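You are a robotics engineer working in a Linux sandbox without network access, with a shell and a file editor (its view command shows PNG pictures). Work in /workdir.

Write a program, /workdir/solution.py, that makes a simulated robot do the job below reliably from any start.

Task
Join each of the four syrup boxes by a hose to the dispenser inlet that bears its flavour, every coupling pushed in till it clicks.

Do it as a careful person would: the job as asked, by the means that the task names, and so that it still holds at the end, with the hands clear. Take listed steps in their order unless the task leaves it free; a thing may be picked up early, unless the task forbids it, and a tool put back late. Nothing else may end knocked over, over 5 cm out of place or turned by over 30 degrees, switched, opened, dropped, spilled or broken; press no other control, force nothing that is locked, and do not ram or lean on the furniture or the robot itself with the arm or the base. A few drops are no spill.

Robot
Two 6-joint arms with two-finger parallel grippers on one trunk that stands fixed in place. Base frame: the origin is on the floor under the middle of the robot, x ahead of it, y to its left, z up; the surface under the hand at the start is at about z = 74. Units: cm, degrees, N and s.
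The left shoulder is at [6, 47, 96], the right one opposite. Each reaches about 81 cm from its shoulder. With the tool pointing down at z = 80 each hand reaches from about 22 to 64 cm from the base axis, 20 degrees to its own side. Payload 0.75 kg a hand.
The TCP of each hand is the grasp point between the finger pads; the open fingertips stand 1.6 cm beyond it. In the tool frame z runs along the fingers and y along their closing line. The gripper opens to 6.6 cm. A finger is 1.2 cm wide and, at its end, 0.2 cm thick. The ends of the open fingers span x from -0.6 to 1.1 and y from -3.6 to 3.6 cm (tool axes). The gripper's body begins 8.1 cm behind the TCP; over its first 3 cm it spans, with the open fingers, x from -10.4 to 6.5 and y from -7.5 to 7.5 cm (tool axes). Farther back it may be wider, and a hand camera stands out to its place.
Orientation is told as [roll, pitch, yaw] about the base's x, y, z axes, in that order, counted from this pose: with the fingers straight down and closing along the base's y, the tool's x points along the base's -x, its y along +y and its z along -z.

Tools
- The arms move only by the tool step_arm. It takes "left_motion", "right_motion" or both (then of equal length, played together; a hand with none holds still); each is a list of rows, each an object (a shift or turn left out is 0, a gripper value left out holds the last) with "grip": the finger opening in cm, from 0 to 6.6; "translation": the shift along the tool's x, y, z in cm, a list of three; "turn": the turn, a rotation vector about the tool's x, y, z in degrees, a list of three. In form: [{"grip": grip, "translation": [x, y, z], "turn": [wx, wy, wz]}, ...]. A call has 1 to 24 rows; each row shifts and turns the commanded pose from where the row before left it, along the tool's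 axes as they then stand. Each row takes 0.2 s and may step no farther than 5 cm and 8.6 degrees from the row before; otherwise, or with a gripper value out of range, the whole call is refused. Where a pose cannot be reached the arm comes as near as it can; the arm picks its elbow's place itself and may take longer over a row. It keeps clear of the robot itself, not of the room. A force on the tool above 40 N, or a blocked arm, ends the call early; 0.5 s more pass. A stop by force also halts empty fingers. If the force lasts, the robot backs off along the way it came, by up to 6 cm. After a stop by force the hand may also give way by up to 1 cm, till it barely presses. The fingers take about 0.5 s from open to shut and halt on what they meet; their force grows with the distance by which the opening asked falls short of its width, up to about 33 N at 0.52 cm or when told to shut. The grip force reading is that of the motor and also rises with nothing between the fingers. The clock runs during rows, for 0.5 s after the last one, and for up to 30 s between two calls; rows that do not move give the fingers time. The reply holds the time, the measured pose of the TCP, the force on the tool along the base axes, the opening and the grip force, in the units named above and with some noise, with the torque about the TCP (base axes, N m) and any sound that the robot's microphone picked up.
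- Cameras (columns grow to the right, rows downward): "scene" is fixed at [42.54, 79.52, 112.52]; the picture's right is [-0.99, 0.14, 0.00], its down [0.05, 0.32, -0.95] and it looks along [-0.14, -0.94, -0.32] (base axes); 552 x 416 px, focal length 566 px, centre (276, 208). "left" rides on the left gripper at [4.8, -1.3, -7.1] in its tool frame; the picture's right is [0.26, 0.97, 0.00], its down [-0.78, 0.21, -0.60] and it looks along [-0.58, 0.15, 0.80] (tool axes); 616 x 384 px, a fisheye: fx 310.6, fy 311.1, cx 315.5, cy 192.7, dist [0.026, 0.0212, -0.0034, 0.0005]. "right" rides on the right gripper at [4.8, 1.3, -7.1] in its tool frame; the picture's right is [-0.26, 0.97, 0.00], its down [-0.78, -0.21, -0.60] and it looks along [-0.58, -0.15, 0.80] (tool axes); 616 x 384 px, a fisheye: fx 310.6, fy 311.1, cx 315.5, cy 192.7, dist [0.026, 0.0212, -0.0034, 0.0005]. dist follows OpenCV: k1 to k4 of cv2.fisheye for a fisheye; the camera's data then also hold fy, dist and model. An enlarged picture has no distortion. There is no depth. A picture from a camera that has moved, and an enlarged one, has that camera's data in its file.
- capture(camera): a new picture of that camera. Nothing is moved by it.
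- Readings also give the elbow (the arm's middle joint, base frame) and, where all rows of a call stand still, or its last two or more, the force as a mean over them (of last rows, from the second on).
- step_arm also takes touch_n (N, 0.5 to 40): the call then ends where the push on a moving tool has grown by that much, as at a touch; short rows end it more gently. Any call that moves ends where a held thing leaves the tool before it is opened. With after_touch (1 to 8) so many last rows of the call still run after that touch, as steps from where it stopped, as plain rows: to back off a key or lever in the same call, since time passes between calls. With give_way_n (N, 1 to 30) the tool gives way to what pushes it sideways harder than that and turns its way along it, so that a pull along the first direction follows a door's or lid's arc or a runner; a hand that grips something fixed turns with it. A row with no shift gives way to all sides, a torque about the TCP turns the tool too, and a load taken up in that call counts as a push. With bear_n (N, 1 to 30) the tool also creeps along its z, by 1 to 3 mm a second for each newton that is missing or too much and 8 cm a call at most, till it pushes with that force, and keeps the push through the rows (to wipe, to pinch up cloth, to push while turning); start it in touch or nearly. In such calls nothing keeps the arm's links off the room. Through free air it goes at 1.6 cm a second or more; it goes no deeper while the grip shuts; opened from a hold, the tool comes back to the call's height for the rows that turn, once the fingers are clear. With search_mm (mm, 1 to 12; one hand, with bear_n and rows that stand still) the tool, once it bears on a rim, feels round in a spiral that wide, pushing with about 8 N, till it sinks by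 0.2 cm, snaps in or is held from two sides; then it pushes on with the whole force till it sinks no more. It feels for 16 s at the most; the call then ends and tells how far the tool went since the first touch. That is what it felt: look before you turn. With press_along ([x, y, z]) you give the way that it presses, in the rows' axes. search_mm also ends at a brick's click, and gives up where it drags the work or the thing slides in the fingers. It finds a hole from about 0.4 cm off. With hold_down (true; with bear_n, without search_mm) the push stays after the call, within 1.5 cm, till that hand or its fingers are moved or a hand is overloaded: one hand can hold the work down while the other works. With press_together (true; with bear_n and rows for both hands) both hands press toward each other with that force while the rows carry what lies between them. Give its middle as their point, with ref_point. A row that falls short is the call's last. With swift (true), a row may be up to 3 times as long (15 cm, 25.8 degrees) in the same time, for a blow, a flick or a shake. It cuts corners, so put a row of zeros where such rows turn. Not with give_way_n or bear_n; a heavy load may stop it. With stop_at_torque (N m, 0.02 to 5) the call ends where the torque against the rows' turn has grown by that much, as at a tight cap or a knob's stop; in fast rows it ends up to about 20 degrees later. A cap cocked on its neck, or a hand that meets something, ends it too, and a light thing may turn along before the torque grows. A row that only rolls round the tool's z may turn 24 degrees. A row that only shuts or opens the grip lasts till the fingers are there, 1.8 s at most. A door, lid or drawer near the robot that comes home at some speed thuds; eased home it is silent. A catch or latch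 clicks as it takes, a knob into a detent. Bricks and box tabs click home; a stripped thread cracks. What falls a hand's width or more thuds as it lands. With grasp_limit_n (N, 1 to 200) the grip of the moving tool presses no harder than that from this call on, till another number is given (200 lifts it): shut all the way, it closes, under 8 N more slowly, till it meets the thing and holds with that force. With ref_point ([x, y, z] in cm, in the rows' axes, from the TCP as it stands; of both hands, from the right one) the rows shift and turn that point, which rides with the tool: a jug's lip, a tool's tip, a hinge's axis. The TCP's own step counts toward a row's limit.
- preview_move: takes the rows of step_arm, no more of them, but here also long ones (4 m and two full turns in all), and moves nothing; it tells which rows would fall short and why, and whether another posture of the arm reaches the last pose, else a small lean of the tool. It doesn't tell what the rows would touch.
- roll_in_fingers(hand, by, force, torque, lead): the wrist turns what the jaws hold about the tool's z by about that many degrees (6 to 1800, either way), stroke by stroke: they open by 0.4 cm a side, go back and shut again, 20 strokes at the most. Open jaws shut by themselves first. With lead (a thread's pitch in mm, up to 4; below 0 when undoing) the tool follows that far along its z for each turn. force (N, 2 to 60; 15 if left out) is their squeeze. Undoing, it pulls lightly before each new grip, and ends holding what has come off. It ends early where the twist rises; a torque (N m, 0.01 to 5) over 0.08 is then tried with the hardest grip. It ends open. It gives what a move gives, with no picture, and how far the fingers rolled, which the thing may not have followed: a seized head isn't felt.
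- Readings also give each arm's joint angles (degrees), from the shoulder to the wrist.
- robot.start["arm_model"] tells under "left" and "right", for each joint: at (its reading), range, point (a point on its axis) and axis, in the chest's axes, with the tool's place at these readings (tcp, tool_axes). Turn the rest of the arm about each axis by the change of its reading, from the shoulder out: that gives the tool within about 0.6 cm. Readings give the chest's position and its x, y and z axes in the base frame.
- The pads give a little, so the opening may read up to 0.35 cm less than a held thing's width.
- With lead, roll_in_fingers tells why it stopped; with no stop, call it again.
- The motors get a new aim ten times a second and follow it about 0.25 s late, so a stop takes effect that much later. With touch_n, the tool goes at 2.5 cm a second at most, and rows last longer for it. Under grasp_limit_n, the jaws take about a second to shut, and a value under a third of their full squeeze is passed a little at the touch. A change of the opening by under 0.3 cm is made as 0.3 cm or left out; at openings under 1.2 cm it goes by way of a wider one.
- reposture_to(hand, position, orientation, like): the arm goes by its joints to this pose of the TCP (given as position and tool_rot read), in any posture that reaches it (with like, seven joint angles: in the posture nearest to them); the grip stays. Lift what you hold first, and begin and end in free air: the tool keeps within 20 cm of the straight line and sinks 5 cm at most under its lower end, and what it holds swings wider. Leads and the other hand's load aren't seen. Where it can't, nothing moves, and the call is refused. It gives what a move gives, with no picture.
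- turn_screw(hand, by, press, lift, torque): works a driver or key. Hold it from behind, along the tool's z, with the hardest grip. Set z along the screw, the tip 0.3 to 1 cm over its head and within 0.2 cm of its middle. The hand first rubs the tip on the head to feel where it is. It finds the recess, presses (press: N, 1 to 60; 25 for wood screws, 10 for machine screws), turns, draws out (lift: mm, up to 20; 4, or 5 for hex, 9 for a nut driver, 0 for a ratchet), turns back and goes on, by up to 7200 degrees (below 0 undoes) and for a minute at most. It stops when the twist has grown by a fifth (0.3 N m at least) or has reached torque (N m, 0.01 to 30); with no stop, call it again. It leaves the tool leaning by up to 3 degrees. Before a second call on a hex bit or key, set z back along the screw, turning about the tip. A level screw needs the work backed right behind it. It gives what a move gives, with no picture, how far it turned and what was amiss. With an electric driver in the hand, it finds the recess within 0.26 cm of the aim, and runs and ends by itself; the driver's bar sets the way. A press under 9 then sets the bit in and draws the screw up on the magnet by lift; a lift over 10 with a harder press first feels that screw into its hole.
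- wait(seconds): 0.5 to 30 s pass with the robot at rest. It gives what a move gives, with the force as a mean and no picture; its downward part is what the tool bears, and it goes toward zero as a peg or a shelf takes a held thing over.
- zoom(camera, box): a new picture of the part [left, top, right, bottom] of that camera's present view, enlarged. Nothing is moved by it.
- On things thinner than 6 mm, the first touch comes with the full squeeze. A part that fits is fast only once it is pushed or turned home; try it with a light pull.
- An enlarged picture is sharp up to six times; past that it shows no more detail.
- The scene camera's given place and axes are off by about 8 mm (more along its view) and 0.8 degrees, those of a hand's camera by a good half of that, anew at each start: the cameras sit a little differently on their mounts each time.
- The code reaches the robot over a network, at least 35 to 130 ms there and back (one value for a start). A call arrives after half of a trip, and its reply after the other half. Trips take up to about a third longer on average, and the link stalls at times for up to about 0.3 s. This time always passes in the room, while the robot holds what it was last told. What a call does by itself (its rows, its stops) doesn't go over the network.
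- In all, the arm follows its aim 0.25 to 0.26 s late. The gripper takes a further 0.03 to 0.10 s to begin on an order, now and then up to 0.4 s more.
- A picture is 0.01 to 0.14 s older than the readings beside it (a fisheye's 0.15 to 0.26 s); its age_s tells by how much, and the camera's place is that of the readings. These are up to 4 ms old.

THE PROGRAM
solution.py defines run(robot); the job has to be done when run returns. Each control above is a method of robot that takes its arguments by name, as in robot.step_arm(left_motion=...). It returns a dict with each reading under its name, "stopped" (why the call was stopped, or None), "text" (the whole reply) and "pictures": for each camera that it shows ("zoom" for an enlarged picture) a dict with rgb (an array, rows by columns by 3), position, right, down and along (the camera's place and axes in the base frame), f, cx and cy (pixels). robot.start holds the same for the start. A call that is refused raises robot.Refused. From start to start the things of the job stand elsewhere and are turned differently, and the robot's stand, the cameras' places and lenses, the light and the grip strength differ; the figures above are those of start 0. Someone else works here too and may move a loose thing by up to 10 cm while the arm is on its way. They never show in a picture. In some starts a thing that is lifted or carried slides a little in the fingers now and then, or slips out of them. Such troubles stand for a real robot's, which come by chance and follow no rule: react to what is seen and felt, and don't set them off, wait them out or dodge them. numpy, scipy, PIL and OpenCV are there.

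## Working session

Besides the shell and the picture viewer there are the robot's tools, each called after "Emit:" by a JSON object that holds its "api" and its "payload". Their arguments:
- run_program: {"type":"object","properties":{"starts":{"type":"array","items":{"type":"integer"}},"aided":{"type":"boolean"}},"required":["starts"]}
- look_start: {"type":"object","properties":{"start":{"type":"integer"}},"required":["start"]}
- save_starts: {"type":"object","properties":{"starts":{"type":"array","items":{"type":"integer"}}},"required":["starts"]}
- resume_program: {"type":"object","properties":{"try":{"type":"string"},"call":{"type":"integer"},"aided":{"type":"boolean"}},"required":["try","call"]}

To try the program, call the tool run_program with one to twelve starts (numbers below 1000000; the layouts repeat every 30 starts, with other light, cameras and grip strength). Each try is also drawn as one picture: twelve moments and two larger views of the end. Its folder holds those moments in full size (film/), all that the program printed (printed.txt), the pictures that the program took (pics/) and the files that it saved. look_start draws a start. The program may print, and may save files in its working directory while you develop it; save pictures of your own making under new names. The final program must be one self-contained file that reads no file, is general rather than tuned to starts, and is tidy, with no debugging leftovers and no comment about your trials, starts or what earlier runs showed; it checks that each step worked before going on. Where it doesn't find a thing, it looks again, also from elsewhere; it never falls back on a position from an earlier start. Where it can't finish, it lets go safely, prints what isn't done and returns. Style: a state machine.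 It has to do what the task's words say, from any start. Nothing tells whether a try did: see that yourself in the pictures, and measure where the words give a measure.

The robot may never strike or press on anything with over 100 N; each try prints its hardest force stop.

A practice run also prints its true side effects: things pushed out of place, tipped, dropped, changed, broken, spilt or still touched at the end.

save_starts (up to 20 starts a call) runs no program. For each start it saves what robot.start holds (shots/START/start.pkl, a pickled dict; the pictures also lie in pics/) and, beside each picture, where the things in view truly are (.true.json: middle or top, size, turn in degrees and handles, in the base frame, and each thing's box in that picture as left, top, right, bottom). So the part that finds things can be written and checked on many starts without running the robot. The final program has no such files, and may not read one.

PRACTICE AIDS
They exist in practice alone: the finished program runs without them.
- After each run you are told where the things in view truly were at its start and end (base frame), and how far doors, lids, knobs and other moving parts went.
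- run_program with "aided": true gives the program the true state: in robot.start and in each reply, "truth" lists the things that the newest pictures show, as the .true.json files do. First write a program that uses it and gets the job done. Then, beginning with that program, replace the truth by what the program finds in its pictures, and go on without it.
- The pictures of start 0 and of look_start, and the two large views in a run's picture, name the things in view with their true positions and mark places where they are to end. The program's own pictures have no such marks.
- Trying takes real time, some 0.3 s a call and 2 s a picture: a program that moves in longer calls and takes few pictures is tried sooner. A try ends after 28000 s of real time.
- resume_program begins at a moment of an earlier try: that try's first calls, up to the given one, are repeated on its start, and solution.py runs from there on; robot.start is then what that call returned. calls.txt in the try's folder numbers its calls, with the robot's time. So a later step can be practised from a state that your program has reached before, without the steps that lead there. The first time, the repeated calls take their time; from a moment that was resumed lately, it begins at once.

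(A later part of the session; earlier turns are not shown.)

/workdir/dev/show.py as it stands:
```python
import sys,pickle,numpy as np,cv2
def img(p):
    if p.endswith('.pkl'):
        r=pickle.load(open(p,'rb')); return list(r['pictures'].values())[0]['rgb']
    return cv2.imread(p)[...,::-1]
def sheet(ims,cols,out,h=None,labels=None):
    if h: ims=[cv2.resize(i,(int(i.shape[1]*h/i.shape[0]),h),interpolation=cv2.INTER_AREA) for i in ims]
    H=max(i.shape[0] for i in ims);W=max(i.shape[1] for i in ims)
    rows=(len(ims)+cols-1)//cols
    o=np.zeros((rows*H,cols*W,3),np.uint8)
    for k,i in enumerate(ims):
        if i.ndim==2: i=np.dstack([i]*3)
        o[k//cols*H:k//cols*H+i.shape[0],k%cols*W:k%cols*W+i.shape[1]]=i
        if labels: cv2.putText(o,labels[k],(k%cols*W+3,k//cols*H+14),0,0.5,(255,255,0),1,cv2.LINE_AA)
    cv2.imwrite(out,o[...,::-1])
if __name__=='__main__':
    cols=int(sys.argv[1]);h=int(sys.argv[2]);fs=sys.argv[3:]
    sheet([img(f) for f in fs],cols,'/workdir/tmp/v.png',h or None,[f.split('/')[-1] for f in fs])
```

```bash
cd /workdir/dev; cat parts/e_plan.py
```

```text
# ------------------------------------------------------------------ the survey of one side of the table

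def plugged_in(socket):
    """The coupling that sits home in a socket."""
    return Line(socket.at(STEM_LENGTH), -socket.axis)


def middle_of_inlets(sockets):
    return np.mean([line.origin for (_, kind), line in sockets.items() if kind == 'inlet'], 0)


def look_over(arm, middle, attempt):
    """Pictures of the arm's side of the table, all from one spot; each attempt has another."""
    x, y, z = [(31, 19, 109), (34, 24, 108), (28, 15, 107), (28, 24, 110)][attempt % 4]
    spot, pictures = np.array([x, middle + y * arm.side, z]), []
    for pitch in np.radians([-31, -17, -3, 11, 25]):
        axes = turn(-pitch * Y) @ hand_axes(heading(np.radians(-15 * arm.side)), 0)
        arm.travel(Pose(spot - axes @ arm.camera, axes), grip=6.6)
        if not arm.calibrated:
            arm.calibrate_camera()
        pictures.append(arm.picture())
    join_views(pictures)
    return pictures


def socket_map(pictures):
    middle = pictures[0].eye[1]
    return Map(pictures, (35, middle - 46), (72, middle + 46), SOCKET_HEIGHT)


class Survey:
    """The sockets and hoses on one side of the table, from pictures that are turned by a `correction` first."""

    def __init__(self, side, pictures, correction, sockets, plugged):
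        self.side, self.pictures, self.sockets, self.keys = side, pictures, sockets, set(plugged)
        self.correction = np.eye(3)
        self.read(correction)

    def read(self, correction):
        self.correction = correction @ self.correction
        for picture in self.pictures:
            picture.axes = picture.axes @ correction.T
        self.sockets, self.seen = track_sockets(socket_map(self.pictures), self.sockets)
        self.dispenser = middle_of_inlets(self.sockets)
        middle = self.dispenser + [-15, 18 * self.side, 0]
        self.map = HoseMap(self.pictures, middle - [27, 42, 0], middle + [27, 42, 0])
        self.edge = self.table_edge()
        self.plugged = {key: plugged_in(self.sockets[key]) for key in self.keys}
        self.obstacles = Obstacles(self.sockets, self.plugged)
        self.loose = [coupling for coupling in self.map.couplings(0.42) if self.is_loose(coupling)]

    def amend(self, surveyed, found):
        """Turns the pictures so that a point lies where the hand has found it."""
        self.read(turn_between(unit(surveyed - self.map.eye), unit(np.r_[found[:2], surveyed[2]] - self.map.eye)))

    def table_edge(self):
        """How far ahead of the robot the table begins."""
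        colour = self.map.log - self.map.log[..., 1:2] * [1, 0.85, 1]
        table = np.median(colour[np.abs(self.map.points[..., 0] - self.dispenser[0] + 12) < 8], 0)
        share = (np.linalg.norm(colour - table, axis=2) < 0.15).mean(0)
        return self.map.points[0, np.argmax(share > 0.35), 0]

    def is_loose(self, coupling):
        """Whether something that looks like a coupling lies on the table and is none of the plugged ones."""
        middle = coupling.at(COUPLING.middle)
        for other in self.plugged.values():
            along, aside, _ = axes_along(other.axis) @ (middle - self.map.image_of(other.at(COUPLING.middle)))
            if np.hypot(along, aside) < 1.5 or (abs(along) < 5 and abs(aside) < 2 and abs(coupling.axis @ other.axis) > 0.8):
                return False
        return self.edge - 2 < middle[0] < self.dispenser[0] + 2

    def empty_sockets(self):
        """The sockets that should hold a coupling but plainly do not."""
        def bare(coupling):
            cells = self.map.image_of(coupling.at(COUPLING.middle)) + grid([-0.5, 0, 0.5], [-0.5, 0, 0.5], [0])[None]
            return self.map.value(self.map.white + ~self.map.clear, cells).max() < 0.15
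        return {key for key in self.seen & self.keys if abs(self.sockets[key].origin - self.map.eye)[1] < 24 and bare(self.plugged[key])}

    def certainty(self, coupling):
        """From 0 for what may as well be a crossing of hoses, to 1 for what surely is a coupling."""
        return np.clip((self.map.score(coupling) - 0.6) / 0.3, 0, 1)

    def own(self, hint=None):
        """The likeliest loose couplings that belong to this side, which those do that are near the hint."""
        alone = sum((self.sockets[key].origin - self.dispenser)[1] * self.side < 0 for key in self.keys if key[1] == 'box') >= 2
        return [coupling for coupling in self.loose if (coupling.at(8) - self.dispenser)[1] * self.side > 0
                or (alone and self.certainty(coupling) > 0.3) or (hint and distance(hint.place, coupling) < 7)][:12]

    def hoses_from(self, coupling):
        return [hose for hose in self.map.follow(coupling) if self.is_loose(hose.end)]

    def first_ends(self):
        """Pairs (cost, coupling) for a box.

        The rearmost hose goes first, lest the other sweep it off the table; and of its ends the one
        from which it will curve toward the inlets without a loop.
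        """
        ends = []
        for coupling in self.own():
            hose = min(self.hoses_from(coupling) + [Hose(coupling.at(np.arange(6, 9)[:, None]), coupling, UNTRACED)],
                       key=lambda hose: hose.cost)
            steps = np.diff(hose.path, axis=0)
            curve = self.side * np.cross(steps[:-1], steps[1:])[:, 2].sum()
            doubt = (1 - 0.7 * self.certainty(coupling)) * (hose.cost + UNLIKENESS * (1 - self.map.score(coupling)))
            ends.append((doubt + 1.2 * (hose.path[:, 0].mean() - self.edge) + 4 * np.clip(1 + curve, 0, 2), coupling, hose))
        ends.sort(key=lambda end: end[0])
        keep('ends', self, ends)
        return [(cost, coupling) for cost, coupling, _ in ends[:4]]

    def far_ends(self, key, hint, spare_hose):
        """The couplings that may end the hose that is plugged in here, as pairs (cost, coupling), the likeliest first.

        An end costs what its own hose costs, plus the best account of the couplings that are then left over.
        """
        own = self.own(hint)
        ways = [(coupling, way) for coupling in own for way in self.hoses_from(coupling)] if spare_hose else []
        hoses = self.hoses_from(self.plugged[key])
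        hoses += [Hose(np.zeros((1, 3)), coupling, UNTRACED + UNLIKENESS * (1 - self.map.score(coupling))) for coupling in own]

        def left_over(*used):
            return 12 * sum(self.certainty(coupling) for coupling in own if not any(same_coupling(coupling, end) for end in used))

        ends = []
        for hose in hoses:
            accounts = [way.cost + UNLIKENESS * (1 - self.map.score(start)) + 0.5 * (cdist(way.path, hose.path).min(1) < 0.6).sum()
                        + left_over(hose.end, start, way.end)
                        for start, way in ways if not (same_coupling(start, hose.end) or same_coupling(way.end, hose.end))]
            end = next((coupling for coupling in self.loose if same_coupling(coupling, hose.end)), hose.end)
            cost = hose.cost + min(accounts + [UNTRACED * spare_hose + left_over(hose.end)])
            ends.append((cost - (hint.weight * np.exp(-(distance(hint.place, end) / 6) ** 2) if hint else 0), end, hose))
        ends.sort(key=lambda end: end[0])
        keep('ends', self, ends)
        return [(cost, end) for i, (cost, end, _) in enumerate(ends) if not any(same_coupling(end, e[1]) for e in ends[:i])]


class Hint(NamedTuple):
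    """Where the free end of a hose was last known to lie, and how much that counts."""
    place: Line
    weight: float


def distance(a, b):
    """How far two couplings lie apart."""
    return np.linalg.norm((a.at(COUPLING.middle) - b.at(COUPLING.middle))[:2])


# ------------------------------------------------------------------ room for the hand

def hand_points(opening):
    """Points all over the hand, in the tool's axes."""
    fingers = [(x, side * (opening / 2 + y), z) for share in np.linspace(0, 1, 9) for side in (1, -1)
               for x, y, z in [(-0.2 - 2.1 * share, 0.2 + 2.8 * share, 1.67 - 7.2 * share),
                               (0.8 + 1.9 * share, 0.2 + 2.8 * share, 1.67 - 7.2 * share)]]
    return np.concatenate([fingers, HAND_BODY])


class Obstacles:
    """The boxes, the dispenser, the sockets and the plugged couplings, as upright blocks along the sockets' axes."""
    # From, to (along the axis), half the width, and the height of the top above the table.
    SPOUT, PLUG = (0, SOCKET_LENGTH, 1.4, 5.7), (STEM_LENGTH - COUPLING_LENGTH, 0, 0.9, 5.1)
    BODIES = {'box': [(SOCKET_LENGTH, 24, 5.5, 11.5)], 'inlet': [(SOCKET_LENGTH, 24, 4, 8.5), (7, 24, 4, 30)]}

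    def __init__(self, sockets, plugged):
        blocks = [(key, size) for key in sockets for size in [self.SPOUT] + self.BODIES[key[1]] + [self.PLUG] * (key in plugged)]
        self.spouts = [key if size is self.SPOUT else None for key, size in blocks]
        self.first, self.last, self.half_width, self.top = np.array([size for _, size in blocks]).T
        self.frames = np.array([axes_along(sockets[key].axis)[:2] for key, _ in blocks])
        self.origins = np.array([sockets[key].origin for key, _ in blocks])

    def clearance(self, points, but=None):
        """The least distance of the points from the blocks; the spout `but` does not count."""
        along, aside = np.einsum('pbk,bik->ipb', points[:, None] - self.origins, self.frames)
        beyond = np.array([np.maximum(self.first - along, along - self.last), np.abs(aside) - self.half_width,
                           points[:, 2:] - TABLE - self.top])
        distances = np.linalg.norm(np.maximum(beyond, 0), axis=0) + np.minimum(beyond.max(0), 0)
        return distances[:, [but is None or key != but for key in self.spouts]].min()

    def hand_clearance(self, pose, opening, but=None):
        return self.clearance(pose.to_base(hand_points(opening)), but)


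# ------------------------------------------------------------------ planning

class Grasp(NamedTuple):
    """How the fingers take a lying coupling: `place` cm from its tip, facing its tip or else `backward`."""
    place: float = 3.3
    tilt: float = 25
    roll: float = 0
    opening: float = 3.4
    backward: bool = False

    @property
    def on_hose(self):
        return self.place > COUPLING_LENGTH

    def upward(self, coupling):
        return -hand_axes(coupling.axis if self.backward else -coupling.axis, 0, self.roll)[:, 2]

    def pose(self, coupling):
        """Where the TCP is when the lower fingertip just reaches the surface that the coupling lies on."""
        tilt, roll = np.radians([self.tilt, self.roll])
        height = 1.67 * np.cos(tilt) + 0.3 * np.sin(tilt) + 0.5 * abs(np.sin(tilt))
        height += ((self.opening / 2 + 0.2) * abs(np.sin(roll)) - 0.9) / np.cos(roll)
        return Pose(coupling.at(self.place) + height * self.upward(coupling),
                    hand_axes(coupling.axis if self.backward else -coupling.axis, self.tilt, self.roll))

    def clutter(self, area, coupling):
        """How white the map is where the fingertips come down."""
        ahead = 0.012 * self.tilt * (1 if self.backward else -1)
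        lengths, widths = np.linspace(-0.8, 0.8, 5) + self.place + ahead, np.linspace(1.45, self.opening / 2 + 0.6, 4)
        zones = [coupling.origin + grid(lengths, side * widths, [0]) @ axes_along(coupling.axis) for side in (1, -1)]
        return area.value(area.white, np.array(zones)).mean(1).sum()

    def awkwardness(self):
        return (2 * abs(self.place - 3.3) ** 0.5 + abs(self.tilt - 25) / 15 + (self.roll / 11) ** 2
                + 2.5 * (3.4 - self.opening) + 2 * self.backward)


ROLLS = (0, 10, -10, 18, -18)
PLUGGING_GRASPS = [Grasp(*values) for values in itertools.product((3.3, 2.9, 3.9), (25, 35), ROLLS, (3.4, 2.7))]
SHIFTING_GRASPS = [Grasp(*values) for values in itertools.product((3.3, 2.2, 4.1, 6.6), (25, 0), ROLLS, (3.4, 2.7), (False, True))]
SHIFTING_GRASPS += [Grasp(3.3, tilt, roll, 2.5) for tilt in (25, 0) for roll in (27, -27)]
TWIST = 8


def backed_off(pose, distance):
    return pose.shifted(pose.axes @ [0.2 * distance, 0, -distance])


def best_grasp(arm, survey, coupling, grasps, failures):
    """The cost and the best of these grasps, or None; those like one that has failed here cost more."""
    failed = [grasp for place, grasp in failures if distance(place, coupling) < 3]
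    costs = [grasp.awkwardness() + 10 * grasp.clutter(survey.map, coupling)
             + sum(2 + 4 * (grasp.place == other.place) for other in failed) for grasp in grasps]
    best = None
    for cost, grasp in sorted(zip(costs, grasps)):
        if best and cost > best[0]:
            break
        pose = grasp.pose(coupling)
        poses = [pose, backed_off(pose, 5), backed_off(pose, 5).raised_to(CARRY_HEIGHT)]
        if all(arm.reaches(each, spare=1.5) for each in poses):
            clearance = min(survey.obstacles.hand_clearance(each, grasp.opening) for each in poses)
            cost += 2 * max(0, 2 - clearance) ** 2
            if clearance > 0.4 and (best is None or cost < best[0]):
                best = cost, grasp
    return best


def tilt_of(held):
    """By how many degrees the hand leans back when the coupling that it holds is level."""
    return np.degrees(np.arctan2(-held.axis[2], held.axis[0]))


def plugging_pose(held, socket, gap, roll):
    """The pose that puts the tip of a coupling, held as given, `gap` before a socket."""
    axes = hand_axes(socket.axis, tilt_of(held), roll)
    axes = turn_between(axes @ -held.axis, socket.axis) @ axes
    return Pose(socket.at(-gap) - axes @ held.origin, axes)


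def plugging_roll(arm, survey, key, socket, held, spare):
    """The cost and the best roll of the hand for plugging, or None. `socket` is where the arm will find the socket."""
    options = []
    for roll in np.arange(-20, 36, 2.5) * -arm.side:
        twists = [plugging_pose(held, socket, -STEM_LENGTH - 0.4, roll + twist) for twist in (TWIST, -TWIST)]
        if all(arm.reaches(pose, spare) for pose in twists + [plugging_pose(held, socket, 5, roll)]):
            surveyed = [plugging_pose(held, survey.sockets[key], -STEM_LENGTH, roll + twist) for twist in (TWIST, -TWIST)]
            clearance = min(survey.obstacles.hand_clearance(pose, 2.2, but=key) for pose in surveyed)
            stretch = max(map(arm.stretch, twists))
            cost = (roll / 18) ** 2 + 2 * max(0, 1.5 - clearance) ** 2 + 0.1 * max(0, stretch + 4 - arm.REACH) ** 2
            options += [(cost, roll)] * int(clearance > 0.3 * spare - 0.3)
    return min(options, default=None)


def nominal_hold(tilt):
    coupling = Line(np.zeros(3), -X)
    return coupling.to_tool(Grasp(tilt=tilt).pose(coupling))


def resting_place(survey, arm, grasp, taker, before, anchor):
    """Where and with which grasp `arm` can lay a coupling down for `taker`, in the open and away from where it lay `before`.

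    A hose that is let go takes the shape of a V. Its ends point away from the V's bend, which should stay on the table.
    `anchor` is the coupling at the far end of the hose, if that is plugged in.
    """
    area, leg = survey.map, 0.48 * HOSE_LENGTH
    rears = grid(np.arange(survey.edge + 5, survey.dispenser[0] - 10, 1.2),
                 survey.dispenser[1] + survey.side * np.arange(-18, 40, 1.2), [TABLE + 0.9])
    bends = (before if anchor is None else anchor).at(COUPLING_LENGTH + leg) * [1, 1, 0] + (TABLE + 0.9) * UP
    for _ in range(30):
        if anchor is not None:
            start = anchor.at(COUPLING_LENGTH) * [1, 1, 0] + (TABLE + 0.9) * UP
            bends = start + leg * unit(bends - start)
        bends = rears + leg * unit(bends - rears)
    axes = unit(bends - rears)
    room = area.CELL * ndimage.distance_transform_edt(area.white < 0.6).astype('f4')
    bodies = rears[:, None] - np.arange(-1, 6)[:, None] * axes[:, None]
    costs = 1.2 * (2.5 - np.minimum(area.value(room, bodies), 2.5)).mean(1) ** 2 + 0.3 * np.maximum(0, survey.edge - bends[:, 0]) ** 2
    if anchor is not None:
        costs += np.maximum(0, np.linalg.norm(rears - start, axis=1) - 1.6 * leg) ** 2
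    options = []
    for cost, rear, axis in zip(costs, rears, axes):
        place = Line(rear - COUPLING_LENGTH * axis, axis)
        cost += 0.1 * abs(distance(place, before) - 8)
        for hand, pose, spare in ((arm, grasp._replace(roll=0).pose(place), 0), (taker, Grasp().pose(place), 4)):
            cost += 0.15 * max(0, hand.stretch(pose) + spare - hand.REACH) ** 2 + max(0, hand.TRUNK_FRONT + 12 - pose.position[0])
        options.append((cost, place))
    for cost, place in sorted(options, key=lambda option: option[0])[:400]:
        for laying in (grasp._replace(roll=roll, opening=2.7) for roll in ROLLS):
            pose = laying.pose(place)
            if (all(arm.reaches(each, spare=1) for each in (pose, pose.raised_to(CARRY_HEIGHT + 2)))
                    and min(survey.obstacles.hand_clearance(each, 3.4) for each in (pose, Grasp().pose(place))) > 2.5):
                note('  rest', cost, place, laying)
                return place, laying
    raise Setback('there is no place to lay the coupling down')
```

```bash
cd /workdir/dev; cat parts/f_hand.py
```

```text
# ------------------------------------------------------------------ handling a coupling

def hover(arm, goal, **options):
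    """Goes to a pose by way of the height at which the hand clears the boxes."""
    above = goal.raised_to(CARRY_HEIGHT + 2)
    arm.follow(arm.route(arm.aim, above if arm.reaches(above) else goal) + [goal], **options)


def look_from_above(arm, survey, coupling, grasp):
    """How far off the survey this arm finds a coupling, when it looks from just above it."""
    middle, forward = coupling.at(COUPLING.middle), coupling.axis if grasp.backward else -coupling.axis
    for tilt, roll in sorted(itertools.product((0, 12, 25, 35), (0, 12, -12, 24, -24)), key=np.linalg.norm):
        axes = hand_axes(forward, tilt, roll)
        pose = Pose(middle - axes @ (arm.camera + [-8, 0, 22]), axes).raised_to(CARRY_HEIGHT + 1)
        if arm.reaches(pose, spare=1) and survey.obstacles.hand_clearance(pose, 6.6) > 2.5:
            break
    else:
        raise Setback('there is no room to look at the coupling')
    hover(arm, pose, grip=6.6)
    area = HoseMap([arm.picture()], middle - 10, middle + 10)
    offset, likeness = area.offset_from(survey.map, middle)
    note('  above', tilt, roll, offset, likeness)
    keep('above', area, coupling, offset)
    if likeness < 0.4:
        raise Setback('the hoses no longer lie as they did')
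    return offset


def see_lying(arm, guess, shape, roughly):
    """A lying coupling or stretch of hose, from a close look at where it is guessed to be, `roughly` or by an earlier look."""
    middle, level = guess.at(shape.middle), unit(guess.axis * [1, 1, 0])
    picture = arm.close_up(arm.picture(), middle, 5 if roughly else 4)
    axes = axes_near(level, (-12, -6, 0, 6, 12), (-12, -6, 0, 5, 10, 15))
    for sideways, deep, axes in [(1.8, 1.5, axes), (3, 2, axes)] if roughly else [(0.6, 0.5, [guess.axis]), (0.8, 1.5, axes)]:
        found, share = locate(picture, shape, guess, shifts_in_view(picture, middle, sideways, deep), axes)
        note('  lying', found.origin - guess.origin, found.axis, share)
        if share > 0.7 and found.at(shape.middle)[2] < middle[2] + 2.3:
            return found
    raise Setback('the coupling does not lie open where it was')


def approach(arm, survey, coupling, grasp):
    """Brings the open fingers over a surveyed coupling; returns that as the hand finds it."""
    coupling = coupling.shifted(look_from_above(arm, survey, coupling, grasp))
    hover(arm, backed_off(grasp.pose(coupling), 5.5), grip=4.2)
    return see_lying(arm, coupling, COUPLING, roughly=True)


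def take(arm, coupling, grasp):
    """Picks a lying coupling up from just above it; returns how it lies in the tool's axes."""
    arm.correct(backed_off(grasp.pose(coupling), 3.2))
    coupling = see_lying(arm, coupling, COUPLING, roughly=False)
    goal, upward = grasp.pose(coupling), grasp.upward(coupling)
    for height in (2.4, 1.4, 0.6, 0, 0):
        if (arm.pose.position - goal.position) @ upward > 0.25:
            arm.correct(goal.shifted(height * upward), grip=grasp.opening)
        note('   down', (arm.pose.position - goal.position) @ axes_along(coupling.axis).T, np.array(arm.reply[arm.name + '_force']))
        if (arm.pose.position - goal.position) @ upward > height + 0.75:
            break
    if (arm.pose.position - goal.position) @ upward > 0.7:
        raise Setback('a finger has come down on something')
    arm.grip(0, grasp_limit_n=12 if grasp.on_hose else 200)
    note('  opening', arm.opening)
    check_grip(arm, grasp)
    held = coupling.to_tool(arm.pose)
    lifted = arm.aim.shifted(2 * UP)
    arm.follow([lifted, lifted.shifted(2 * coupling.axis + UP), backed_off(lifted, 5).raised_to(CARRY_HEIGHT)], step=2.5)
    check_grip(arm, grasp)
    return held


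def check_grip(arm, grasp):
    least, most = (0.25, 1.3) if grasp.on_hose else (1.45, 2.0)
    if not least < arm.opening < most:
        raise Setback('the fingers do not hold the coupling')


def lay_down(arm, place, grasp):
    goal = grasp.pose(place)
    hover(arm, goal.shifted(3 * UP), step=3)
    arm.correct(goal.shifted(1.5 * UP))
    arm.correct(goal.shifted(0.3 * UP))
    note('  laid', arm.pose.position - goal.position)


def let_go(arm):
    """Opens the fingers a little and draws them off upward."""
    arm.aim = arm.aim if np.linalg.norm(arm.aim.position - arm.pose.position) < 5 else arm.pose
    arm.grip(max(3.0, arm.opening), grasp_limit_n=200)
    if arm.aim.position[2] < CARRY_HEIGHT:
        clear = backed_off(arm.aim, 5)
        arm.follow([clear, clear.raised_to(CARRY_HEIGHT + 2)], step=2.5)


def see_held(arm, picture, held):
    """The coupling between the fingers, in the tool's axes; where it is not to be made out, it stays as it was `held`."""
    guess = held.to_base(arm.pose)
    coupling, share = refine(picture, COUPLING, guess)
    if share < 0.65:
        shifts = grid(np.arange(-1.4, 1.41, 0.1), np.arange(-0.4, 0.41, 0.1), np.arange(-0.9, 0.91, 0.15))
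        pitched = [turn(np.radians(pitch) * arm.pose.axes[:, 1]) @ guess.axis for pitch in range(-30, 31, 5)]
        coupling, share = max((coupling, share), locate(picture, COUPLING, guess, shifts @ axes_along(guess.axis), pitched),
                              key=lambda fit: fit[1])
    coupling = coupling.to_tool(arm.pose)
    note('  held', coupling, share)
    between_fingers = abs(coupling.at(COUPLING.middle)[1]) < 0.35 and abs(coupling.axis[1]) < 0.2
    return coupling if share > LEAST_SHARE and between_fingers else held


def fingertip_view(arm, overview):
    return arm.close_up(overview, overview.eye + 10 * overview.ray((320, 175)), 3.8)


def search_socket(arm, overview, flavour, guess):
    """The socket of this flavour near the guess, as the overview shows it, or None."""
    middle = guess.at(SOCKET.middle)
    spots = overview.point(np.reshape(colour_spots(overview, flavour, overview.pixels_per_cm(middle), 0.06), (-1, 2)), middle[2])
    for spot in sorted(spots, key=lambda spot: np.linalg.norm(spot - middle))[:2]:
        if np.linalg.norm(spot - middle) < 13:
            socket = fit_socket(arm.close_up(overview, spot, 3.5), flavour, spot, guess.axis, (-16, -8, 0, 8, 16), 2.5)
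            note('  spot', spot - middle, socket)
            if socket is not None:
                return socket
    return None


def find_socket(arm, held, flavour, guess, roll):
    """Carries the coupling to above the socket and looks for it; returns the hold and the socket as seen from there."""
    axes = plugging_pose(held, guess, 0, roll).axes
    for sight in ((-4.5, -7, 20), (-4.5, 7, 20), (-10, -9, 24), (-2, 9, 24)):
        pose = Pose(guess.origin - axes @ (arm.camera + np.multiply(sight, [1, -arm.side, 1])), axes).raised_to(CARRY_HEIGHT)
        if arm.reaches(pose):
            arm.travel(pose, step=3.5)
            overview = arm.picture()
            socket = search_socket(arm, overview, flavour, guess)
            if socket is not None:
                return see_held(arm, fingertip_view(arm, overview), held), socket
    raise Setback('the socket is not to be seen')


class Plugging:
    """Leads a held coupling into a socket by sight, and presses it home."""

    def __init__(self, arm, held, socket, flavour, roll):
        self.arm, self.held, self.socket, self.roll = arm, held, socket, roll
        front = self.pose(4.5)
        arm.travel(front.shifted(front.axes @ [0, -1.2 * arm.side, 0] + 0.7 * UP), step=3)
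        self.overview, middle = arm.picture(), socket.at(SOCKET.middle)
        self.socket = fit_socket(arm.close_up(self.overview, middle, 3.5), flavour, middle, socket.axis, range(-10, 11, 5), 1.5)
        if self.socket is None:
            raise Setback('the socket is lost from sight')
        self.lags, self.twist = {}, 0

    def pose(self, gap, twist=0):
        return plugging_pose(self.held, self.socket, gap, self.roll + twist)

    def tip(self):
        """How deep the tip is in the socket, and how far off its axis."""
        depth, *aside = axes_along(self.socket.axis) @ (self.arm.pose.to_base(self.held.origin) - self.socket.origin)
        return depth, np.linalg.norm(aside)

    def measure(self, settled):
        """Fits the coupling and, unless that hides it, the socket anew in one picture; a `settled` socket keeps its axis."""
        picture = fingertip_view(self.arm, self.overview)
        self.held = see_held(self.arm, picture, self.held)
        coupling = self.held.to_base(self.arm.pose)
        options = dict(fixed_axis=settled, covered=lambda points: COUPLING.hides(coupling, picture.eye, points))
        fit = refine(picture, SOCKET, self.socket, **options)
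        if 0 < fit[1] < 0.7:
            shifts = shifts_in_view(picture, self.socket.at(SOCKET.middle), 0.8, 0.5)
            axes = axes_near(self.socket.axis, (0,) if settled else (-5, 0, 5))
            fit = max(fit, locate(picture, SOCKET, self.socket, shifts, axes, **options), key=lambda fit: fit[1])
        if fit[1] > LEAST_SHARE:
            self.socket = fit[0]
        note('  socket', *fit, 'tip', *self.tip(), np.degrees(axes_along(self.socket.axis) @ -coupling.axis)[1:])

    def rehearse(self):
        """Twists to and fro in free air, to learn how the joints lag either way."""
        for twist in (-TWIST, TWIST, -TWIST):
            self.arm.follow([self.pose(3, twist)], step=3)
            self.lags[twist] = self.arm.lag()
        self.arm.follow([self.pose(3)], step=3)

    def line_up(self):
        for gap in (2.4, 1.7, 1.1, 0.5, 0.35, 0.25):
            self.arm.correct(self.pose(gap))
            self.measure(settled=gap < 1.5)
            if gap < 1 and self.tip()[1] < 0.1:
                return

    def enter(self):
        """Pushes straight on from before the mouth; returns whether the tip has gone in."""
        arm = self.arm
        arm.correct(self.pose(0.05))
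        lag, axis = arm.lag(), self.socket.axis
        for force in (3, 6, 9, 12, 15, 18):
            pose = self.pose(-np.clip(self.tip()[0] + 0.15, 0, STEM_LENGTH))
            arm.follow([arm.pressing(pose, lag, force * axis, self.socket.origin)], step=3)
            note('   straight', force, *self.tip(), np.array(arm.reply[arm.name + '_force']))
            if self.tip()[0] > 0.7 or self.tip()[1] > 0.5:
                break
        self.measure(settled=True)
        return self.tip()[0] > 0.3 and self.tip()[1] < 0.25

    def strokes(self, forces):
        """Presses with these forces in turn while twisting to and fro, which eases the seal; yields after each stroke."""
        arm = self.arm
        for force, twist in itertools.product(forces, (TWIST, -TWIST, TWIST, -TWIST)):
            gap = -min(self.tip()[0], STEM_LENGTH + 0.3)
            arm.follow([arm.pressing(self.pose(gap, angle), self.lags[twist], force * self.socket.axis, self.socket.origin)
                        for angle in np.linspace(self.twist, twist, 5)], step=3)
            self.twist = twist
            note('   stroke', force, twist, *self.tip(), np.array(arm.reply[arm.name + '_force']), arm.clicks)
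            yield

    def ease_off(self):
        arm = self.arm
        arm.follow([arm.pressing(arm.pose, np.mean(list(self.lags.values()), 0), np.zeros(3), self.socket.origin)], step=3)

    def press_home(self):
        """Returns whether the coupling has clicked home; if not, it is out of the socket again."""
        clicks = self.arm.clicks
        if self.enter() and self.arm.clicks == clicks:
            for _ in self.strokes((12, 14, 16, 18, 20, 22, 24)):
                if self.arm.clicks > clicks or self.tip()[1] > 0.7:
                    break
        if self.arm.clicks > clicks:
            self.ease_off()
            return True
        self.draw_out()
        return False

    def draw_out(self):
        if self.tip()[0] > 0.3 and not any(self.tip()[0] < 0 for _ in self.strokes((-6, -10, -14, -17, -20))):
            self.ease_off()
            raise Stuck('the coupling neither clicks nor comes out')
        self.arm.follow([self.pose(1.5, self.twist), self.pose(3)], step=2)
        self.twist = 0


class Stuck(Setback):
    """The coupling sits in a socket, so the hand must not carry it off."""
```

```bash
cd /workdir/dev; cat parts/g_job.py; cat dbg.py; cat ../tmp/x1.py
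```

```text
# ------------------------------------------------------------------ the job

class Job:
    """A state machine: each state is a method that returns the next one.

    A hose goes to its box first and is then traced from there to its other end, which goes to the inlet.
    A coupling that no one hand can both pick and plug is first laid down where one can.
    """
    MOST_ROUNDS = 45

    def __init__(self, robot):
        self.robot = robot
        self.arms = {arm.side: arm for arm in (Arm(robot, 'left'), Arm(robot, 'right'))}
        self.corrections = {side: np.eye(3) for side in self.arms}
        self.sockets, self.side_of, self.order, self.plugged = {}, {}, [], set()
        self.rounds = self.attempt = 0
        self.arm = self.taker = self.survey = self.target = self.hint = None
        self.coupling = self.grasp = self.held = self.socket = self.roll = self.after_pick = None
        self.start_afresh()

    def start_afresh(self):
        """Forgets what went wrong with the last target."""
        self.failed_grasps, self.phantoms, self.failed_ways = [], [], []
        self.doubts, self.doubtful = 0, False

    def run(self):
        state = self.find_the_sockets
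        while state is not None:
            note(f'[{max(a.reply["time"] for a in self.arms.values()):.0f}]', state.__name__)
            try:
                state = state()
            except (Setback, self.robot.Refused) as trouble:
                note('SETBACK', state.__name__, trouble)
                self.attempt += 1
                state = self.recover(state, trouble)

    def recover(self, failed, trouble):
        """The state that follows on a setback."""
        if failed in (self.go_to_coupling, self.pick):
            self.failed_grasps.append((self.coupling, self.grasp))
        if failed == self.go_to_coupling:
            self.phantoms.append(self.coupling)
        if failed in (self.carry, self.insert):
            self.failed_ways.append((self.arm, self.grasp.tilt))
            if self.arm.opening > 0.3 and not isinstance(trouble, Stuck):
                return self.put_down
        if failed == self.release:
            return self.look if self.order else self.find_the_sockets
        return None if failed == self.finish else self.release

    def use(self, arm):
        """Makes this the working arm, with the other out of its way."""
        if arm is not self.arm:
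            other = self.arms[-arm.side]
            other.travel(Pose(np.array([30, 42 * other.side, 104]), hand_axes(X, 0)))
            self.arm = arm

    def survey_side(self, side):
        self.use(self.arms[side])
        pictures = look_over(self.arm, middle_of_inlets(self.sockets)[1], self.attempt)
        keep('survey', pictures, self, side)
        self.survey = Survey(side, pictures, self.corrections[side], self.sockets, self.plugged)
        self.sockets = self.survey.sockets

    def amend(self, surveyed, found):
        """Lets what the hand has found from nearby correct this survey and the later ones of its side."""
        self.survey.amend(surveyed, found)
        self.corrections[self.survey.side], self.sockets = self.survey.correction, self.survey.sockets

    @property
    def anchor(self):
        """The socket that holds the other end of the hose for the target, or None."""
        return next((key for key in self.plugged if key[0] == self.target[0]), None)

    def candidates(self):
        """The couplings that may serve for the target, as pairs (cost, coupling)."""
        survey, begun = self.survey, {flavour for flavour, _ in self.plugged}
        spare_hose = any(side == survey.side and flavour not in begun for flavour, side in self.side_of.items())
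        ends = survey.far_ends(self.anchor, self.hint, spare_hose) if self.anchor else survey.first_ends()
        ends = sorted(((cost + 8 * (1 - survey.certainty(end)) * sum(distance(end, place) < 3 for place in self.phantoms), end)
                       for cost, end in ends), key=lambda end: end[0])
        note('  ends', *[f'{cost:.1f}@{end.at(3)[:2]}' for cost, end in ends[:4]])
        self.doubtful = bool(self.anchor and spare_hose and self.doubts < 3 and len(ends) > 1 and ends[1][0] - ends[0][0] < 4)
        return ends[:1] if self.anchor else ends

    # ---- states

    def find_the_sockets(self):
        self.rounds += 1
        if self.rounds > 4:
            return self.finish
        found = {}
        for side, arm in self.arms.items():
            self.use(arm)
            found[side] = find_sockets(socket_map(look_over(arm, 0, self.attempt)))
        both = [key for key in found[1] if key in found[-1] and key[1] == 'inlet']
        offset = np.median([found[1][key].origin - found[-1][key].origin for key in both], 0)
        middle = middle_of_inlets({**found[1], **found[-1]})[1]
        for key in itertools.product(FLAVOURS, ('box', 'inlet')):
            lines = [(side, sockets[key].shifted(-side * offset / 2)) for side, sockets in found.items() if key in sockets]
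            if not lines:
                raise Setback(f'the {key[0]} {key[1]} is not to be seen')
            side, self.sockets[key] = max(lines, key=lambda item: item[0] * (item[1].origin[1] - middle))
        aside = {flavour: self.sockets[flavour, 'box'].origin[1] - middle for flavour in FLAVOURS}
        self.side_of = {flavour: int(np.sign(aside[flavour])) for flavour in FLAVOURS}
        # First the side whose hoses have to change hands, while there is room for that; on each side the outer box first.
        flavours = sorted(FLAVOURS, key=lambda flavour: (aside[flavour] * (middle + 2) > 0, -abs(aside[flavour])))
        self.order = list(itertools.product(flavours, ('box', 'inlet')))
        return self.look

    def look(self):
        self.rounds += 1
        self.target = next((key for key in self.order if key not in self.plugged), None)
        if self.target is None or self.rounds > self.MOST_ROUNDS:
            return self.finish
        self.survey_side(self.side_of[self.target[0]])
        if self.survey.empty_sockets():
            note('EMPTY', self.survey.empty_sockets())
            self.plugged -= self.survey.empty_sockets()
            return self.look
        return self.choose

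    def choose(self):
        """Settles which coupling which hand takes how, and whether it goes to the socket or to another place first."""
        survey, candidates = self.survey, self.candidates()
        self.doubts += self.doubtful
        if self.doubtful and self.doubts == 1:
            raise Setback('it is not clear which coupling ends the hose')
        plugging = {(arm, tilt): plugging_roll(arm, survey, self.target, self.sockets[self.target], nominal_hold(tilt), 1)
                    for arm in self.arms.values() for tilt in (25, 35)}
        plugging = {way: found[0] + 2 * self.failed_ways.count(way) for way, found in plugging.items() if found is not None}
        note('  target', self.target, {(a.name, t): round(c, 1) for (a, t), c in plugging.items()})
        if not plugging or not candidates:
            raise Setback('no coupling is to be seen' if plugging else 'no hand reaches the socket')
        self.taker = min(plugging, key=plugging.get)[0]
        ways = [(cost, arm, [grasp for grasp in PLUGGING_GRASPS if grasp.tilt == tilt], self.carry)
                for (arm, tilt), cost in plugging.items() if not self.doubtful]
        ways += [(min(plugging.values()) + 8, arm, SHIFTING_GRASPS, self.put_down) for arm in self.arms.values()]
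        plans = []
        for (rank, coupling), (cost, arm, grasps, then) in itertools.product(candidates, ways):
            found = best_grasp(arm, survey, coupling, grasps, self.failed_grasps)
            if found is not None:
                plans.append((rank + cost + found[0], arm, coupling, found[1], then))
        if not plans:
            raise Setback('no coupling can be grasped')
        cost, arm, self.coupling, self.grasp, self.after_pick = min(plans, key=lambda plan: plan[0])
        note('  plan', cost, arm.name, self.coupling, self.grasp, self.after_pick.__name__, 'doubtful' * int(self.doubtful))
        keep('plan', self, arm)
        self.use(arm)
        return self.go_to_coupling

    def go_to_coupling(self):
        found = approach(self.arm, self.survey, self.coupling, self.grasp)
        if not self.anchor:
            hoses = self.survey.hoses_from(self.coupling)
            self.hint = Hint(hoses[0].end.shifted(found.origin - self.coupling.origin), 4) if hoses else None
        self.amend(self.coupling.at(COUPLING.middle), found.at(COUPLING.middle))
        self.coupling = found
        return self.pick

    def pick(self):
        self.held = take(self.arm, self.coupling, self.grasp)
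        return self.after_pick

    def carry(self):
        """Brings the coupling to above the socket, and finds the socket and the roll of the hand for it."""
        arm, (flavour, kind), guess = self.arm, self.target, self.sockets[self.target]
        way = plugging_roll(arm, self.survey, self.target, guess, nominal_hold(self.grasp.tilt), 0)
        if way is None:
            raise Setback('the socket is out of reach')
        arm.renew_aim()
        self.held, self.socket = find_socket(arm, self.held, flavour, guess, way[1])
        check_grip(arm, self.grasp)
        note('  guess', self.socket.origin - guess.origin)
        if kind == 'inlet':
            self.amend(guess.origin, self.socket.origin)
        else:
            self.sockets[self.target] = Line(np.r_[self.socket.origin[:2], SOCKET_HEIGHT], unit(self.socket.axis * [1, 1, 0]))
        way = plugging_roll(arm, self.survey, self.target, self.socket, self.held, 0)
        note('  roll', way, 'place', -self.held.origin @ self.held.axis, 'tilt', tilt_of(self.held))
        if way is None or -self.held.origin @ self.held.axis < 2.45 or tilt_of(self.held) > 45:
            raise Setback('the coupling cannot be plugged in as it lies in the fingers')
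        self.roll = way[1]
        return self.insert

    def insert(self):
        plugging = Plugging(self.arm, self.held, self.socket, self.target[0], self.roll)
        plugging.rehearse()
        for _ in range(3):
            plugging.line_up()
            if plugging.press_home():
                self.plugged.add(self.target)
                self.start_afresh()
                note('PLUGGED', self.target)
                return self.release
        raise Setback('the coupling does not click')

    def put_down(self):
        arm, survey = self.arm, self.survey
        if arm.pose.position[2] < CARRY_HEIGHT - 3:
            back = arm.aim.shifted(3 * self.held.to_base(arm.aim).axis)
            arm.follow([back, back.raised_to(CARRY_HEIGHT)], step=2)
        place, laying = resting_place(survey, arm, self.grasp, self.taker, self.coupling, survey.plugged.get(self.anchor))
        self.hint = Hint(place, 0 if self.doubtful else 20)
        lay_down(arm, place, laying)
        return self.release

    def release(self):
        let_go(self.arm)
        return self.look if self.order else self.find_the_sockets

    def finish(self):
        for side in self.arms:
            self.use(self.arms[side])
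        keep('final', self)
        for flavour, kind in itertools.product(FLAVOURS, ('box', 'inlet')):
            if (flavour, kind) not in self.plugged:
                print(f'Not done: no coupling has clicked into the {flavour} {kind}.')


def run(robot):
    Job(robot).run()
# ---- development helpers
import pickle
np.set_printoptions(precision=2, suppress=True, linewidth=220)
def fmt(a):
    if isinstance(a, Line): return f'L({a.origin} {a.axis})'
    if isinstance(a, (float, np.floating)): return f'{a:.2f}'
    return str(a)
def note(*a):
    with open('log.txt', 'a') as f: print(*[fmt(x) for x in a], f'#{_count[0]}', file=f)
_count = [0]
def save_img(name, rgb):
    _count[0] += 1
    cv2.imwrite(f'd{_count[0]:03d}_{name}.jpg', rgb[..., ::-1], [1, 88])
def draw_fit(picture, shape, line, text=''):
    im = (255 * (picture.rgb / 255.) ** 0.7).astype('u1').copy()
    im[~picture.clear, 2] = 120
    for u in picture.project(shape.outline(line, picture.eye)[0]):
        if np.isfinite(u).all() and np.abs(u).max() < 5000: cv2.circle(im, (int(u[0]), int(u[1])), 1, (255, 0, 0), -1)
    cv2.putText(im, text, (5, 40), 0, 0.8, (255, 255, 0), 2)
    return im
_locate, _refine, _inside = locate, refine, [0]
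def locate(picture, shape, *a, **k):
    _inside[0] = 1; r = _locate(picture, shape, *a, **k); _inside[0] = 0
    if r[1] < 0.65 and shape in (SOCKET, COUPLING):
        st = {**{k: v for k, v in picture.__dict__.items() if k not in ('log', 'rgb', 'clear')}, 'rgb': cv2.imencode('.png', picture.rgb)[1], 'clear': np.packbits(picture.clear)}
        pickle.dump((st, shape is SOCKET, tuple(a[0])), open(f'l{_count[0] + 1:03d}.pkl', 'wb'))
    save_img('loc_' + ('S' if shape is SOCKET else 'C'), draw_fit(picture, shape, r[0], f'{r[1]:.2f}')); return r
def refine(picture, shape, *a, **k):
    r = _refine(picture, shape, *a, **k)
    if not _inside[0]: save_img('ref_' + ('S' if shape is SOCKET else 'C'), draw_fit(picture, shape, r[0], f'{r[1]:.2f}'))
    return r
def truth_marks(things, C=None, S=None):
    C = [] if C is None else C; S = {} if S is None else S
    for t in things:
        if t['name'] == 'syrup hose': hose = t
        if 'coupling' in t['name']:
            c = np.array(t['centre']); k = np.array(hose['corners']); d = np.linalg.norm(k - c, axis=1); a = unit(k[d.argmin()] - c)
            if d.min() < 3.2 and not any(np.linalg.norm(o.at(2.85) - c) < 1 for o in C): C.append(Line(c - 2.85 * a, a))
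        if 'box' in t['name']:
            a = heading(np.radians(t['yaw'] + 90)); S[t['name'].split()[0], 'box'] = Line(np.array([*t['centre'][:2], 78.2]) - 11.6 * a, a)
        if 'disp' in t['name']:
            for n, dy in zip(('mint', 'lemon', 'grape', 'peach'), (7.5, 2.5, -2.5, -7.5)): S[n, 'inlet'] = Line(np.array([t['centre'][0] - 11.6, t['centre'][1] + dy, 78.2]), X)
    return C, S

def topdown(m, im=None, k=2):
    if im is None: im=np.clip(np.exp(m.log)-15,0,255).astype('u1')
    elif im.ndim==2: im=np.dstack([(np.clip(im,0,1)*255).astype('u1')]*3)
    out=cv2.resize(np.ascontiguousarray(np.swapaxes(im,0,1)[::-1,::-1]),None,fx=k,fy=k)
    def px(p):
        c=(np.asarray(p)[...,:2]-m.low)/m.CELL*k
        return np.stack([out.shape[1]-c[...,1],out.shape[0]-c[...,0]],-1).round().astype(int)
    return out,px
_kept = {}
def draw_survey(s, ends=(), coupling=None, text=''):
    im, px = topdown(s.map, k=1.5)
    for k, l in s.sockets.items(): cv2.line(im, px(s.map.image_of(l.origin)), px(s.map.image_of(l.at(2))), (0, 0, 0), 1)
    for c in s.loose: cv2.circle(im, px(c.at(3.1)), 1 + int(2.5 * s.certainty(c)), (0, 160, 0), -1)
    cv2.line(im, px([s.edge, -99]), px([s.edge, 99]), (255, 128, 0), 1)
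    for (cost, end, hose), col in zip(ends[:2], ((255, 0, 0), (0, 0, 255))):
        if len(hose.path) > 1: cv2.polylines(im, [px(hose.path)], False, col, 1)
    for cost, end, hose in [e for i, e in enumerate(ends) if not any(same_coupling(e[1], o[1]) for o in ends[:i])][:3]:
        cv2.putText(im, f'{cost:.0f}', px(end.at(-1.5)), 0, .5, (255, 255, 0), 1)
    if coupling is not None: cv2.circle(im, px(coupling.at(3.1)), 13, (255, 0, 255), 1)
    cv2.putText(im, text, (5, im.shape[0] - 8), 0, .55, (255, 255, 0), 2)
    return im
_truths = []
_picture = Arm.picture
def _pic(self):
    r = self.robot.capture(camera=self.name); _truths.append(r.get('truth')); del _truths[:-5]
    return self.develop(r['pictures'][self.name])
Arm.picture = _pic
def true_hoses(truths):
    H = {}
    for t in truths:
        if isinstance(t, dict): t = t.get('things') or sum([v for v in t.values() if isinstance(v, list)], [])
        hose = None
        for x in t or []:
            if x['name'] == 'syrup hose':
                c = np.array(x['centre']); hose = next((k for k in H if np.linalg.norm(c - k) < 0.6), tuple(c)); H.setdefault(hose, [])
            if 'coupling' in x['name'] and hose is not None and not any(np.linalg.norm(np.array(x['centre']) - o) < 0.6 for o in H[hose]): H[hose].append(np.array(x['centre']))
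    return list(H.values())
def judge(j):
    H = _kept.get('truth')
    if not H: return ''
    p = j.coupling.at(2.85); d, h, c = min(((np.linalg.norm((c - p)[:2]) + 3 * (c[2] > 77.5), i, k) for i, h in enumerate(H) for k, c in enumerate(h)))
    other = [o for k, o in enumerate(H[h]) if k != c]; low = [o for h in H for o in h if o[2] < 73]
    good = (other and np.linalg.norm(other[0] - j.survey.plugged[j.anchor].at(2.85)) < 5) if j.anchor else not (other and other[0][2] > 77.9)
    return f'true {d:.1f} ' + ('' if good and d < 4.5 else 'WRONG ') + ('LOW' if low else '')
def keep(what, *a):
    if what == 'survey':
        pictures, j, side = a; _count[0] += 1; _kept.pop('ends', None); _kept['truth'] = true_hoses(_truths)
        state = [{**{k: v for k, v in p.__dict__.items() if k not in ('log', 'rgb', 'clear')}, 'rgb': cv2.imencode('.png', p.rgb)[1], 'clear': np.packbits(p.clear)} for p in pictures]
        pickle.dump(dict(pictures=state, known={k: tuple(v) for k, v in j.sockets.items()}, plugged=set(j.plugged), side=side, truth=_kept['truth'], correction=j.corrections[side],
                         target=j.target, hint=j.hint and (tuple(j.hint.place), j.hint.weight)), open(f's{_count[0]:03d}.pkl', 'wb'))
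        note('  survey', f's{_count[0]:03d}')
    if what == 'ends': _kept['ends'] = a[1]
    if what == 'plan':
        j, arm = a; note('  judge', judge(j))
        save_img('map', draw_survey(j.survey, _kept.get('ends', ()), j.coupling, f'{_count[0] + 1} {j.target[0]} {j.target[1]} {arm.name} {j.after_pick.__name__}'))
    if what == 'above':
        area, c, off = a; im, px = topdown(area, k=3); cv2.line(im, px(c.shifted(off).origin), px(c.shifted(off).at(5.7)), (255, 0, 0), 1); save_img('above', im)
    if what == 'final':
        j = a[0]; print('rounds', j.rounds, 'setbacks', j.attempt, 'plugged', len(j.plugged)); pairs = set()
        for side in (1, -1):
            try:
                j.survey_side(side); save_img('map', draw_survey(j.survey, text='final'))
                for h in _kept['truth']:
                    keys = [min(j.sockets, key=lambda k: np.linalg.norm(j.sockets[k].at(-1.4) - c)) if abs(c[2] - 78.2) < 0.25 else ('loose', '') for c in h]
                    if len(keys) == 2: pairs.add(' '.join(sorted(k[0][:2] + k[1][:1] for k in keys)))
            except Setback as e: note('final', e)
        note('PAIRS', sorted(pairs)); j.use(j.arms[1])

Job.MOST_ROUNDS = 26
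_recover = Job.recover
def _rec(self, *a):
    if self.attempt >= 8: self.rounds = 99
    return _recover(self, *a)
Job.recover = _rec
Job.MOST_ROUNDS = 7
```

```bash
cd /workdir; cat dev/maps.py dev/sum.py dev/off.py dev/ed.py; ls runs | tail -20; du -sh runs; df -h /workdir | tail -1
```

```text
"""maps.py RUN:i,j,k ... : sheet of the i-th maps (or #N: last picture of kind map at or before N; dN: that picture)"""
import sys,glob,os
sys.path.insert(0,'/workdir/dev')
from show import sheet,img
fs=[]
for a in sys.argv[3:]:
    run,idx=a.split(':'); run=run.replace('s','_start'); M=sorted(glob.glob(f'/workdir/runs/{run}/d*_map.jpg'))
    for i in idx.split(','):
        if i[0]=='d': fs+=glob.glob(f'/workdir/runs/{run}/d{int(i[1:]):03d}_*')
        elif i[0]=='#': fs.append([m for m in M if int(os.path.basename(m)[1:4])<=int(i[1:])+1][-1])
        else: fs.append(M[int(i)])
if os.path.exists('/workdir/tmp/v.png'): os.remove('/workdir/tmp/v.png')
sheet([img(f) for f in fs],int(sys.argv[1]),'/workdir/tmp/v.png',int(sys.argv[2]),[f.split('_start')[1].split('_')[0] for f in fs])
"""sum.py RUNPREFIX : one line a round"""
import sys,glob,re
for d in sorted(glob.glob(f'/workdir/runs/{sys.argv[1]}*')):
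    print('==',d.split('/')[-1]); row=''; tgt=''; n=0; f=''
    for l in open(d+'/log.txt'):
        l=l.rstrip(); k=l.split('#')[-1]
        if l.startswith('  ends'):
            c=[float(x) for x in re.findall(r'(-?[\d.]+)@',l)]; tgt='m%.0f '%(c[1]-c[0]) if len(c)>1 else 'm- '
        if l.startswith('  target'): tgt=''.join(w[0] for w in re.findall(r"'(\w+)'",l)[:2])+' '+tgt
        if l.startswith('  plan'):
            g=re.search(r'place=([\d.]+), tilt=(\d+), roll=(-?\d+), opening=([\d.]+), backward=(\w)',l).groups()
            row+=f" | {tgt}{l.split()[2][0].upper()}"+('' if 'carry' in l else ' shift')+(' ?' if 'doubtful' in l else '')+('' if g[0]=='3.3' and g[4]=='F' else f' p{g[0]}'+'b'*(g[4]=='T')); tgt=''; n=0
        if l.startswith('  judge'): row+=' WRONG#'+k if 'WRONG' in l else ''; row+=' LOW' if 'LOW' in l else ''
        if l.startswith('PAIRS') or l.startswith('EMPTY'): row+=' || '+l
        if l.startswith('   str'): n+=1; f=l.split()[1]
        if l.startswith('PLUGGED'): row+=' OK'+('' if n<13 else f'({n},{f})')
        if l.startswith('SETBACK'): row+=' !!'+tgt+' '.join(w for w in l.split()[1:-1] if w not in('the','is','a','to','be'))[:44]+' #'+k; tgt=''
    print(row)
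import glob,json,os,sys,pickle,types,time
exec(''.join(open(f).read() for f in sorted(glob.glob('/workdir/dev/parts/*.py'))))
_d=open('/workdir/dev/dbg.py').read()
exec(_d.split('_locate, _refine')[0]); exec('def truth_marks'+_d.split('def truth_marks')[1].split('_truths = []')[0])
note=lambda *a: print(*[fmt(x) for x in a])
def keep(what,*a):
    if what=='ends': _kept['ends']=a[1]
sys.path.insert(0,'/workdir/dev')
from show import sheet
def load(f):
    d=json.load(open(f.replace('.png','.json'))); d['rgb']=cv2.imread(f)[...,::-1].copy(); return Picture(d)
def views_of(f, h):
    out=[]
    for v in pickle.load(open(f,'rb'))[h]:
        p=Picture(v['data']); pose=Pose(*v['pose']); p.eye-=pose.axes@v['error']; p.leave_out(Fingers(v['opening']),pose); out.append(p)
    return out
def survey_of(f):
    d=pickle.load(open(f,'rb')); P=[]
    for st in d['pictures']:
        p=Picture.__new__(Picture); p.__dict__.update(st); p.rgb=cv2.imdecode(st['rgb'],1); p.clear=np.unpackbits(st['clear'])[:p.rgb[...,0].size].reshape(p.rgb.shape[:2]).astype(bool)
        p.log=np.log(cv2.GaussianBlur(p.rgb.astype('f4'), (0, 0), 0.8) + 15); P.append(p)
    known={k:Line(*v) for k,v in d['known'].items()} or find_sockets(socket_map(P))
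    s=Survey(d['side'],P,d.get('correction',np.eye(3)),known,[k for k in d['plugged'] if k in known]); s.d=d; return s
def arms_of(start):
    r=types.SimpleNamespace(start=pickle.load(open(f'/workdir/shots/{start%30}/start.pkl','rb')))
    return {1:Arm(r,'left'),-1:Arm(r,'right')}
def picture_of(st):
    p=Picture.__new__(Picture); p.__dict__.update(st); p.rgb=cv2.imdecode(st['rgb'],1); p.clear=np.unpackbits(st['clear'])[:p.rgb[...,0].size].reshape(p.rgb.shape[:2]).astype(bool)
    p.log=np.log(cv2.GaussianBlur(p.rgb.astype('f4'), (0, 0), 0.8) + 15); return p
def _p(f): return f if f.startswith('/') else '/workdir/dev/'+('parts/' if f[1]=='_' else '')+f
def sub(f, a, b, n=1):
    p=_p(f); s=open(p).read()
    assert a in s, (f,a[:60]); open(p,'w').write(s.replace(a,b,n))
def between(f,a,b,new):
    p=_p(f); s=open(p).read(); i=s.index(a); j=s.index(b,i) if b else len(s); open(p,'w').write(s[:i]+new+s[j:])
027_start8
028_start0
029_start0
029_start1
029_start10
029_start11
029_start2
029_start3
029_start4
029_start5
029_start6
029_start7
029_start8
029_start9
030_start1
030_start10
030_start11
030_start13
030_start19
030_start2
3.3G	runs
/dev/vda        252G  4.8G   77G   6% /
```

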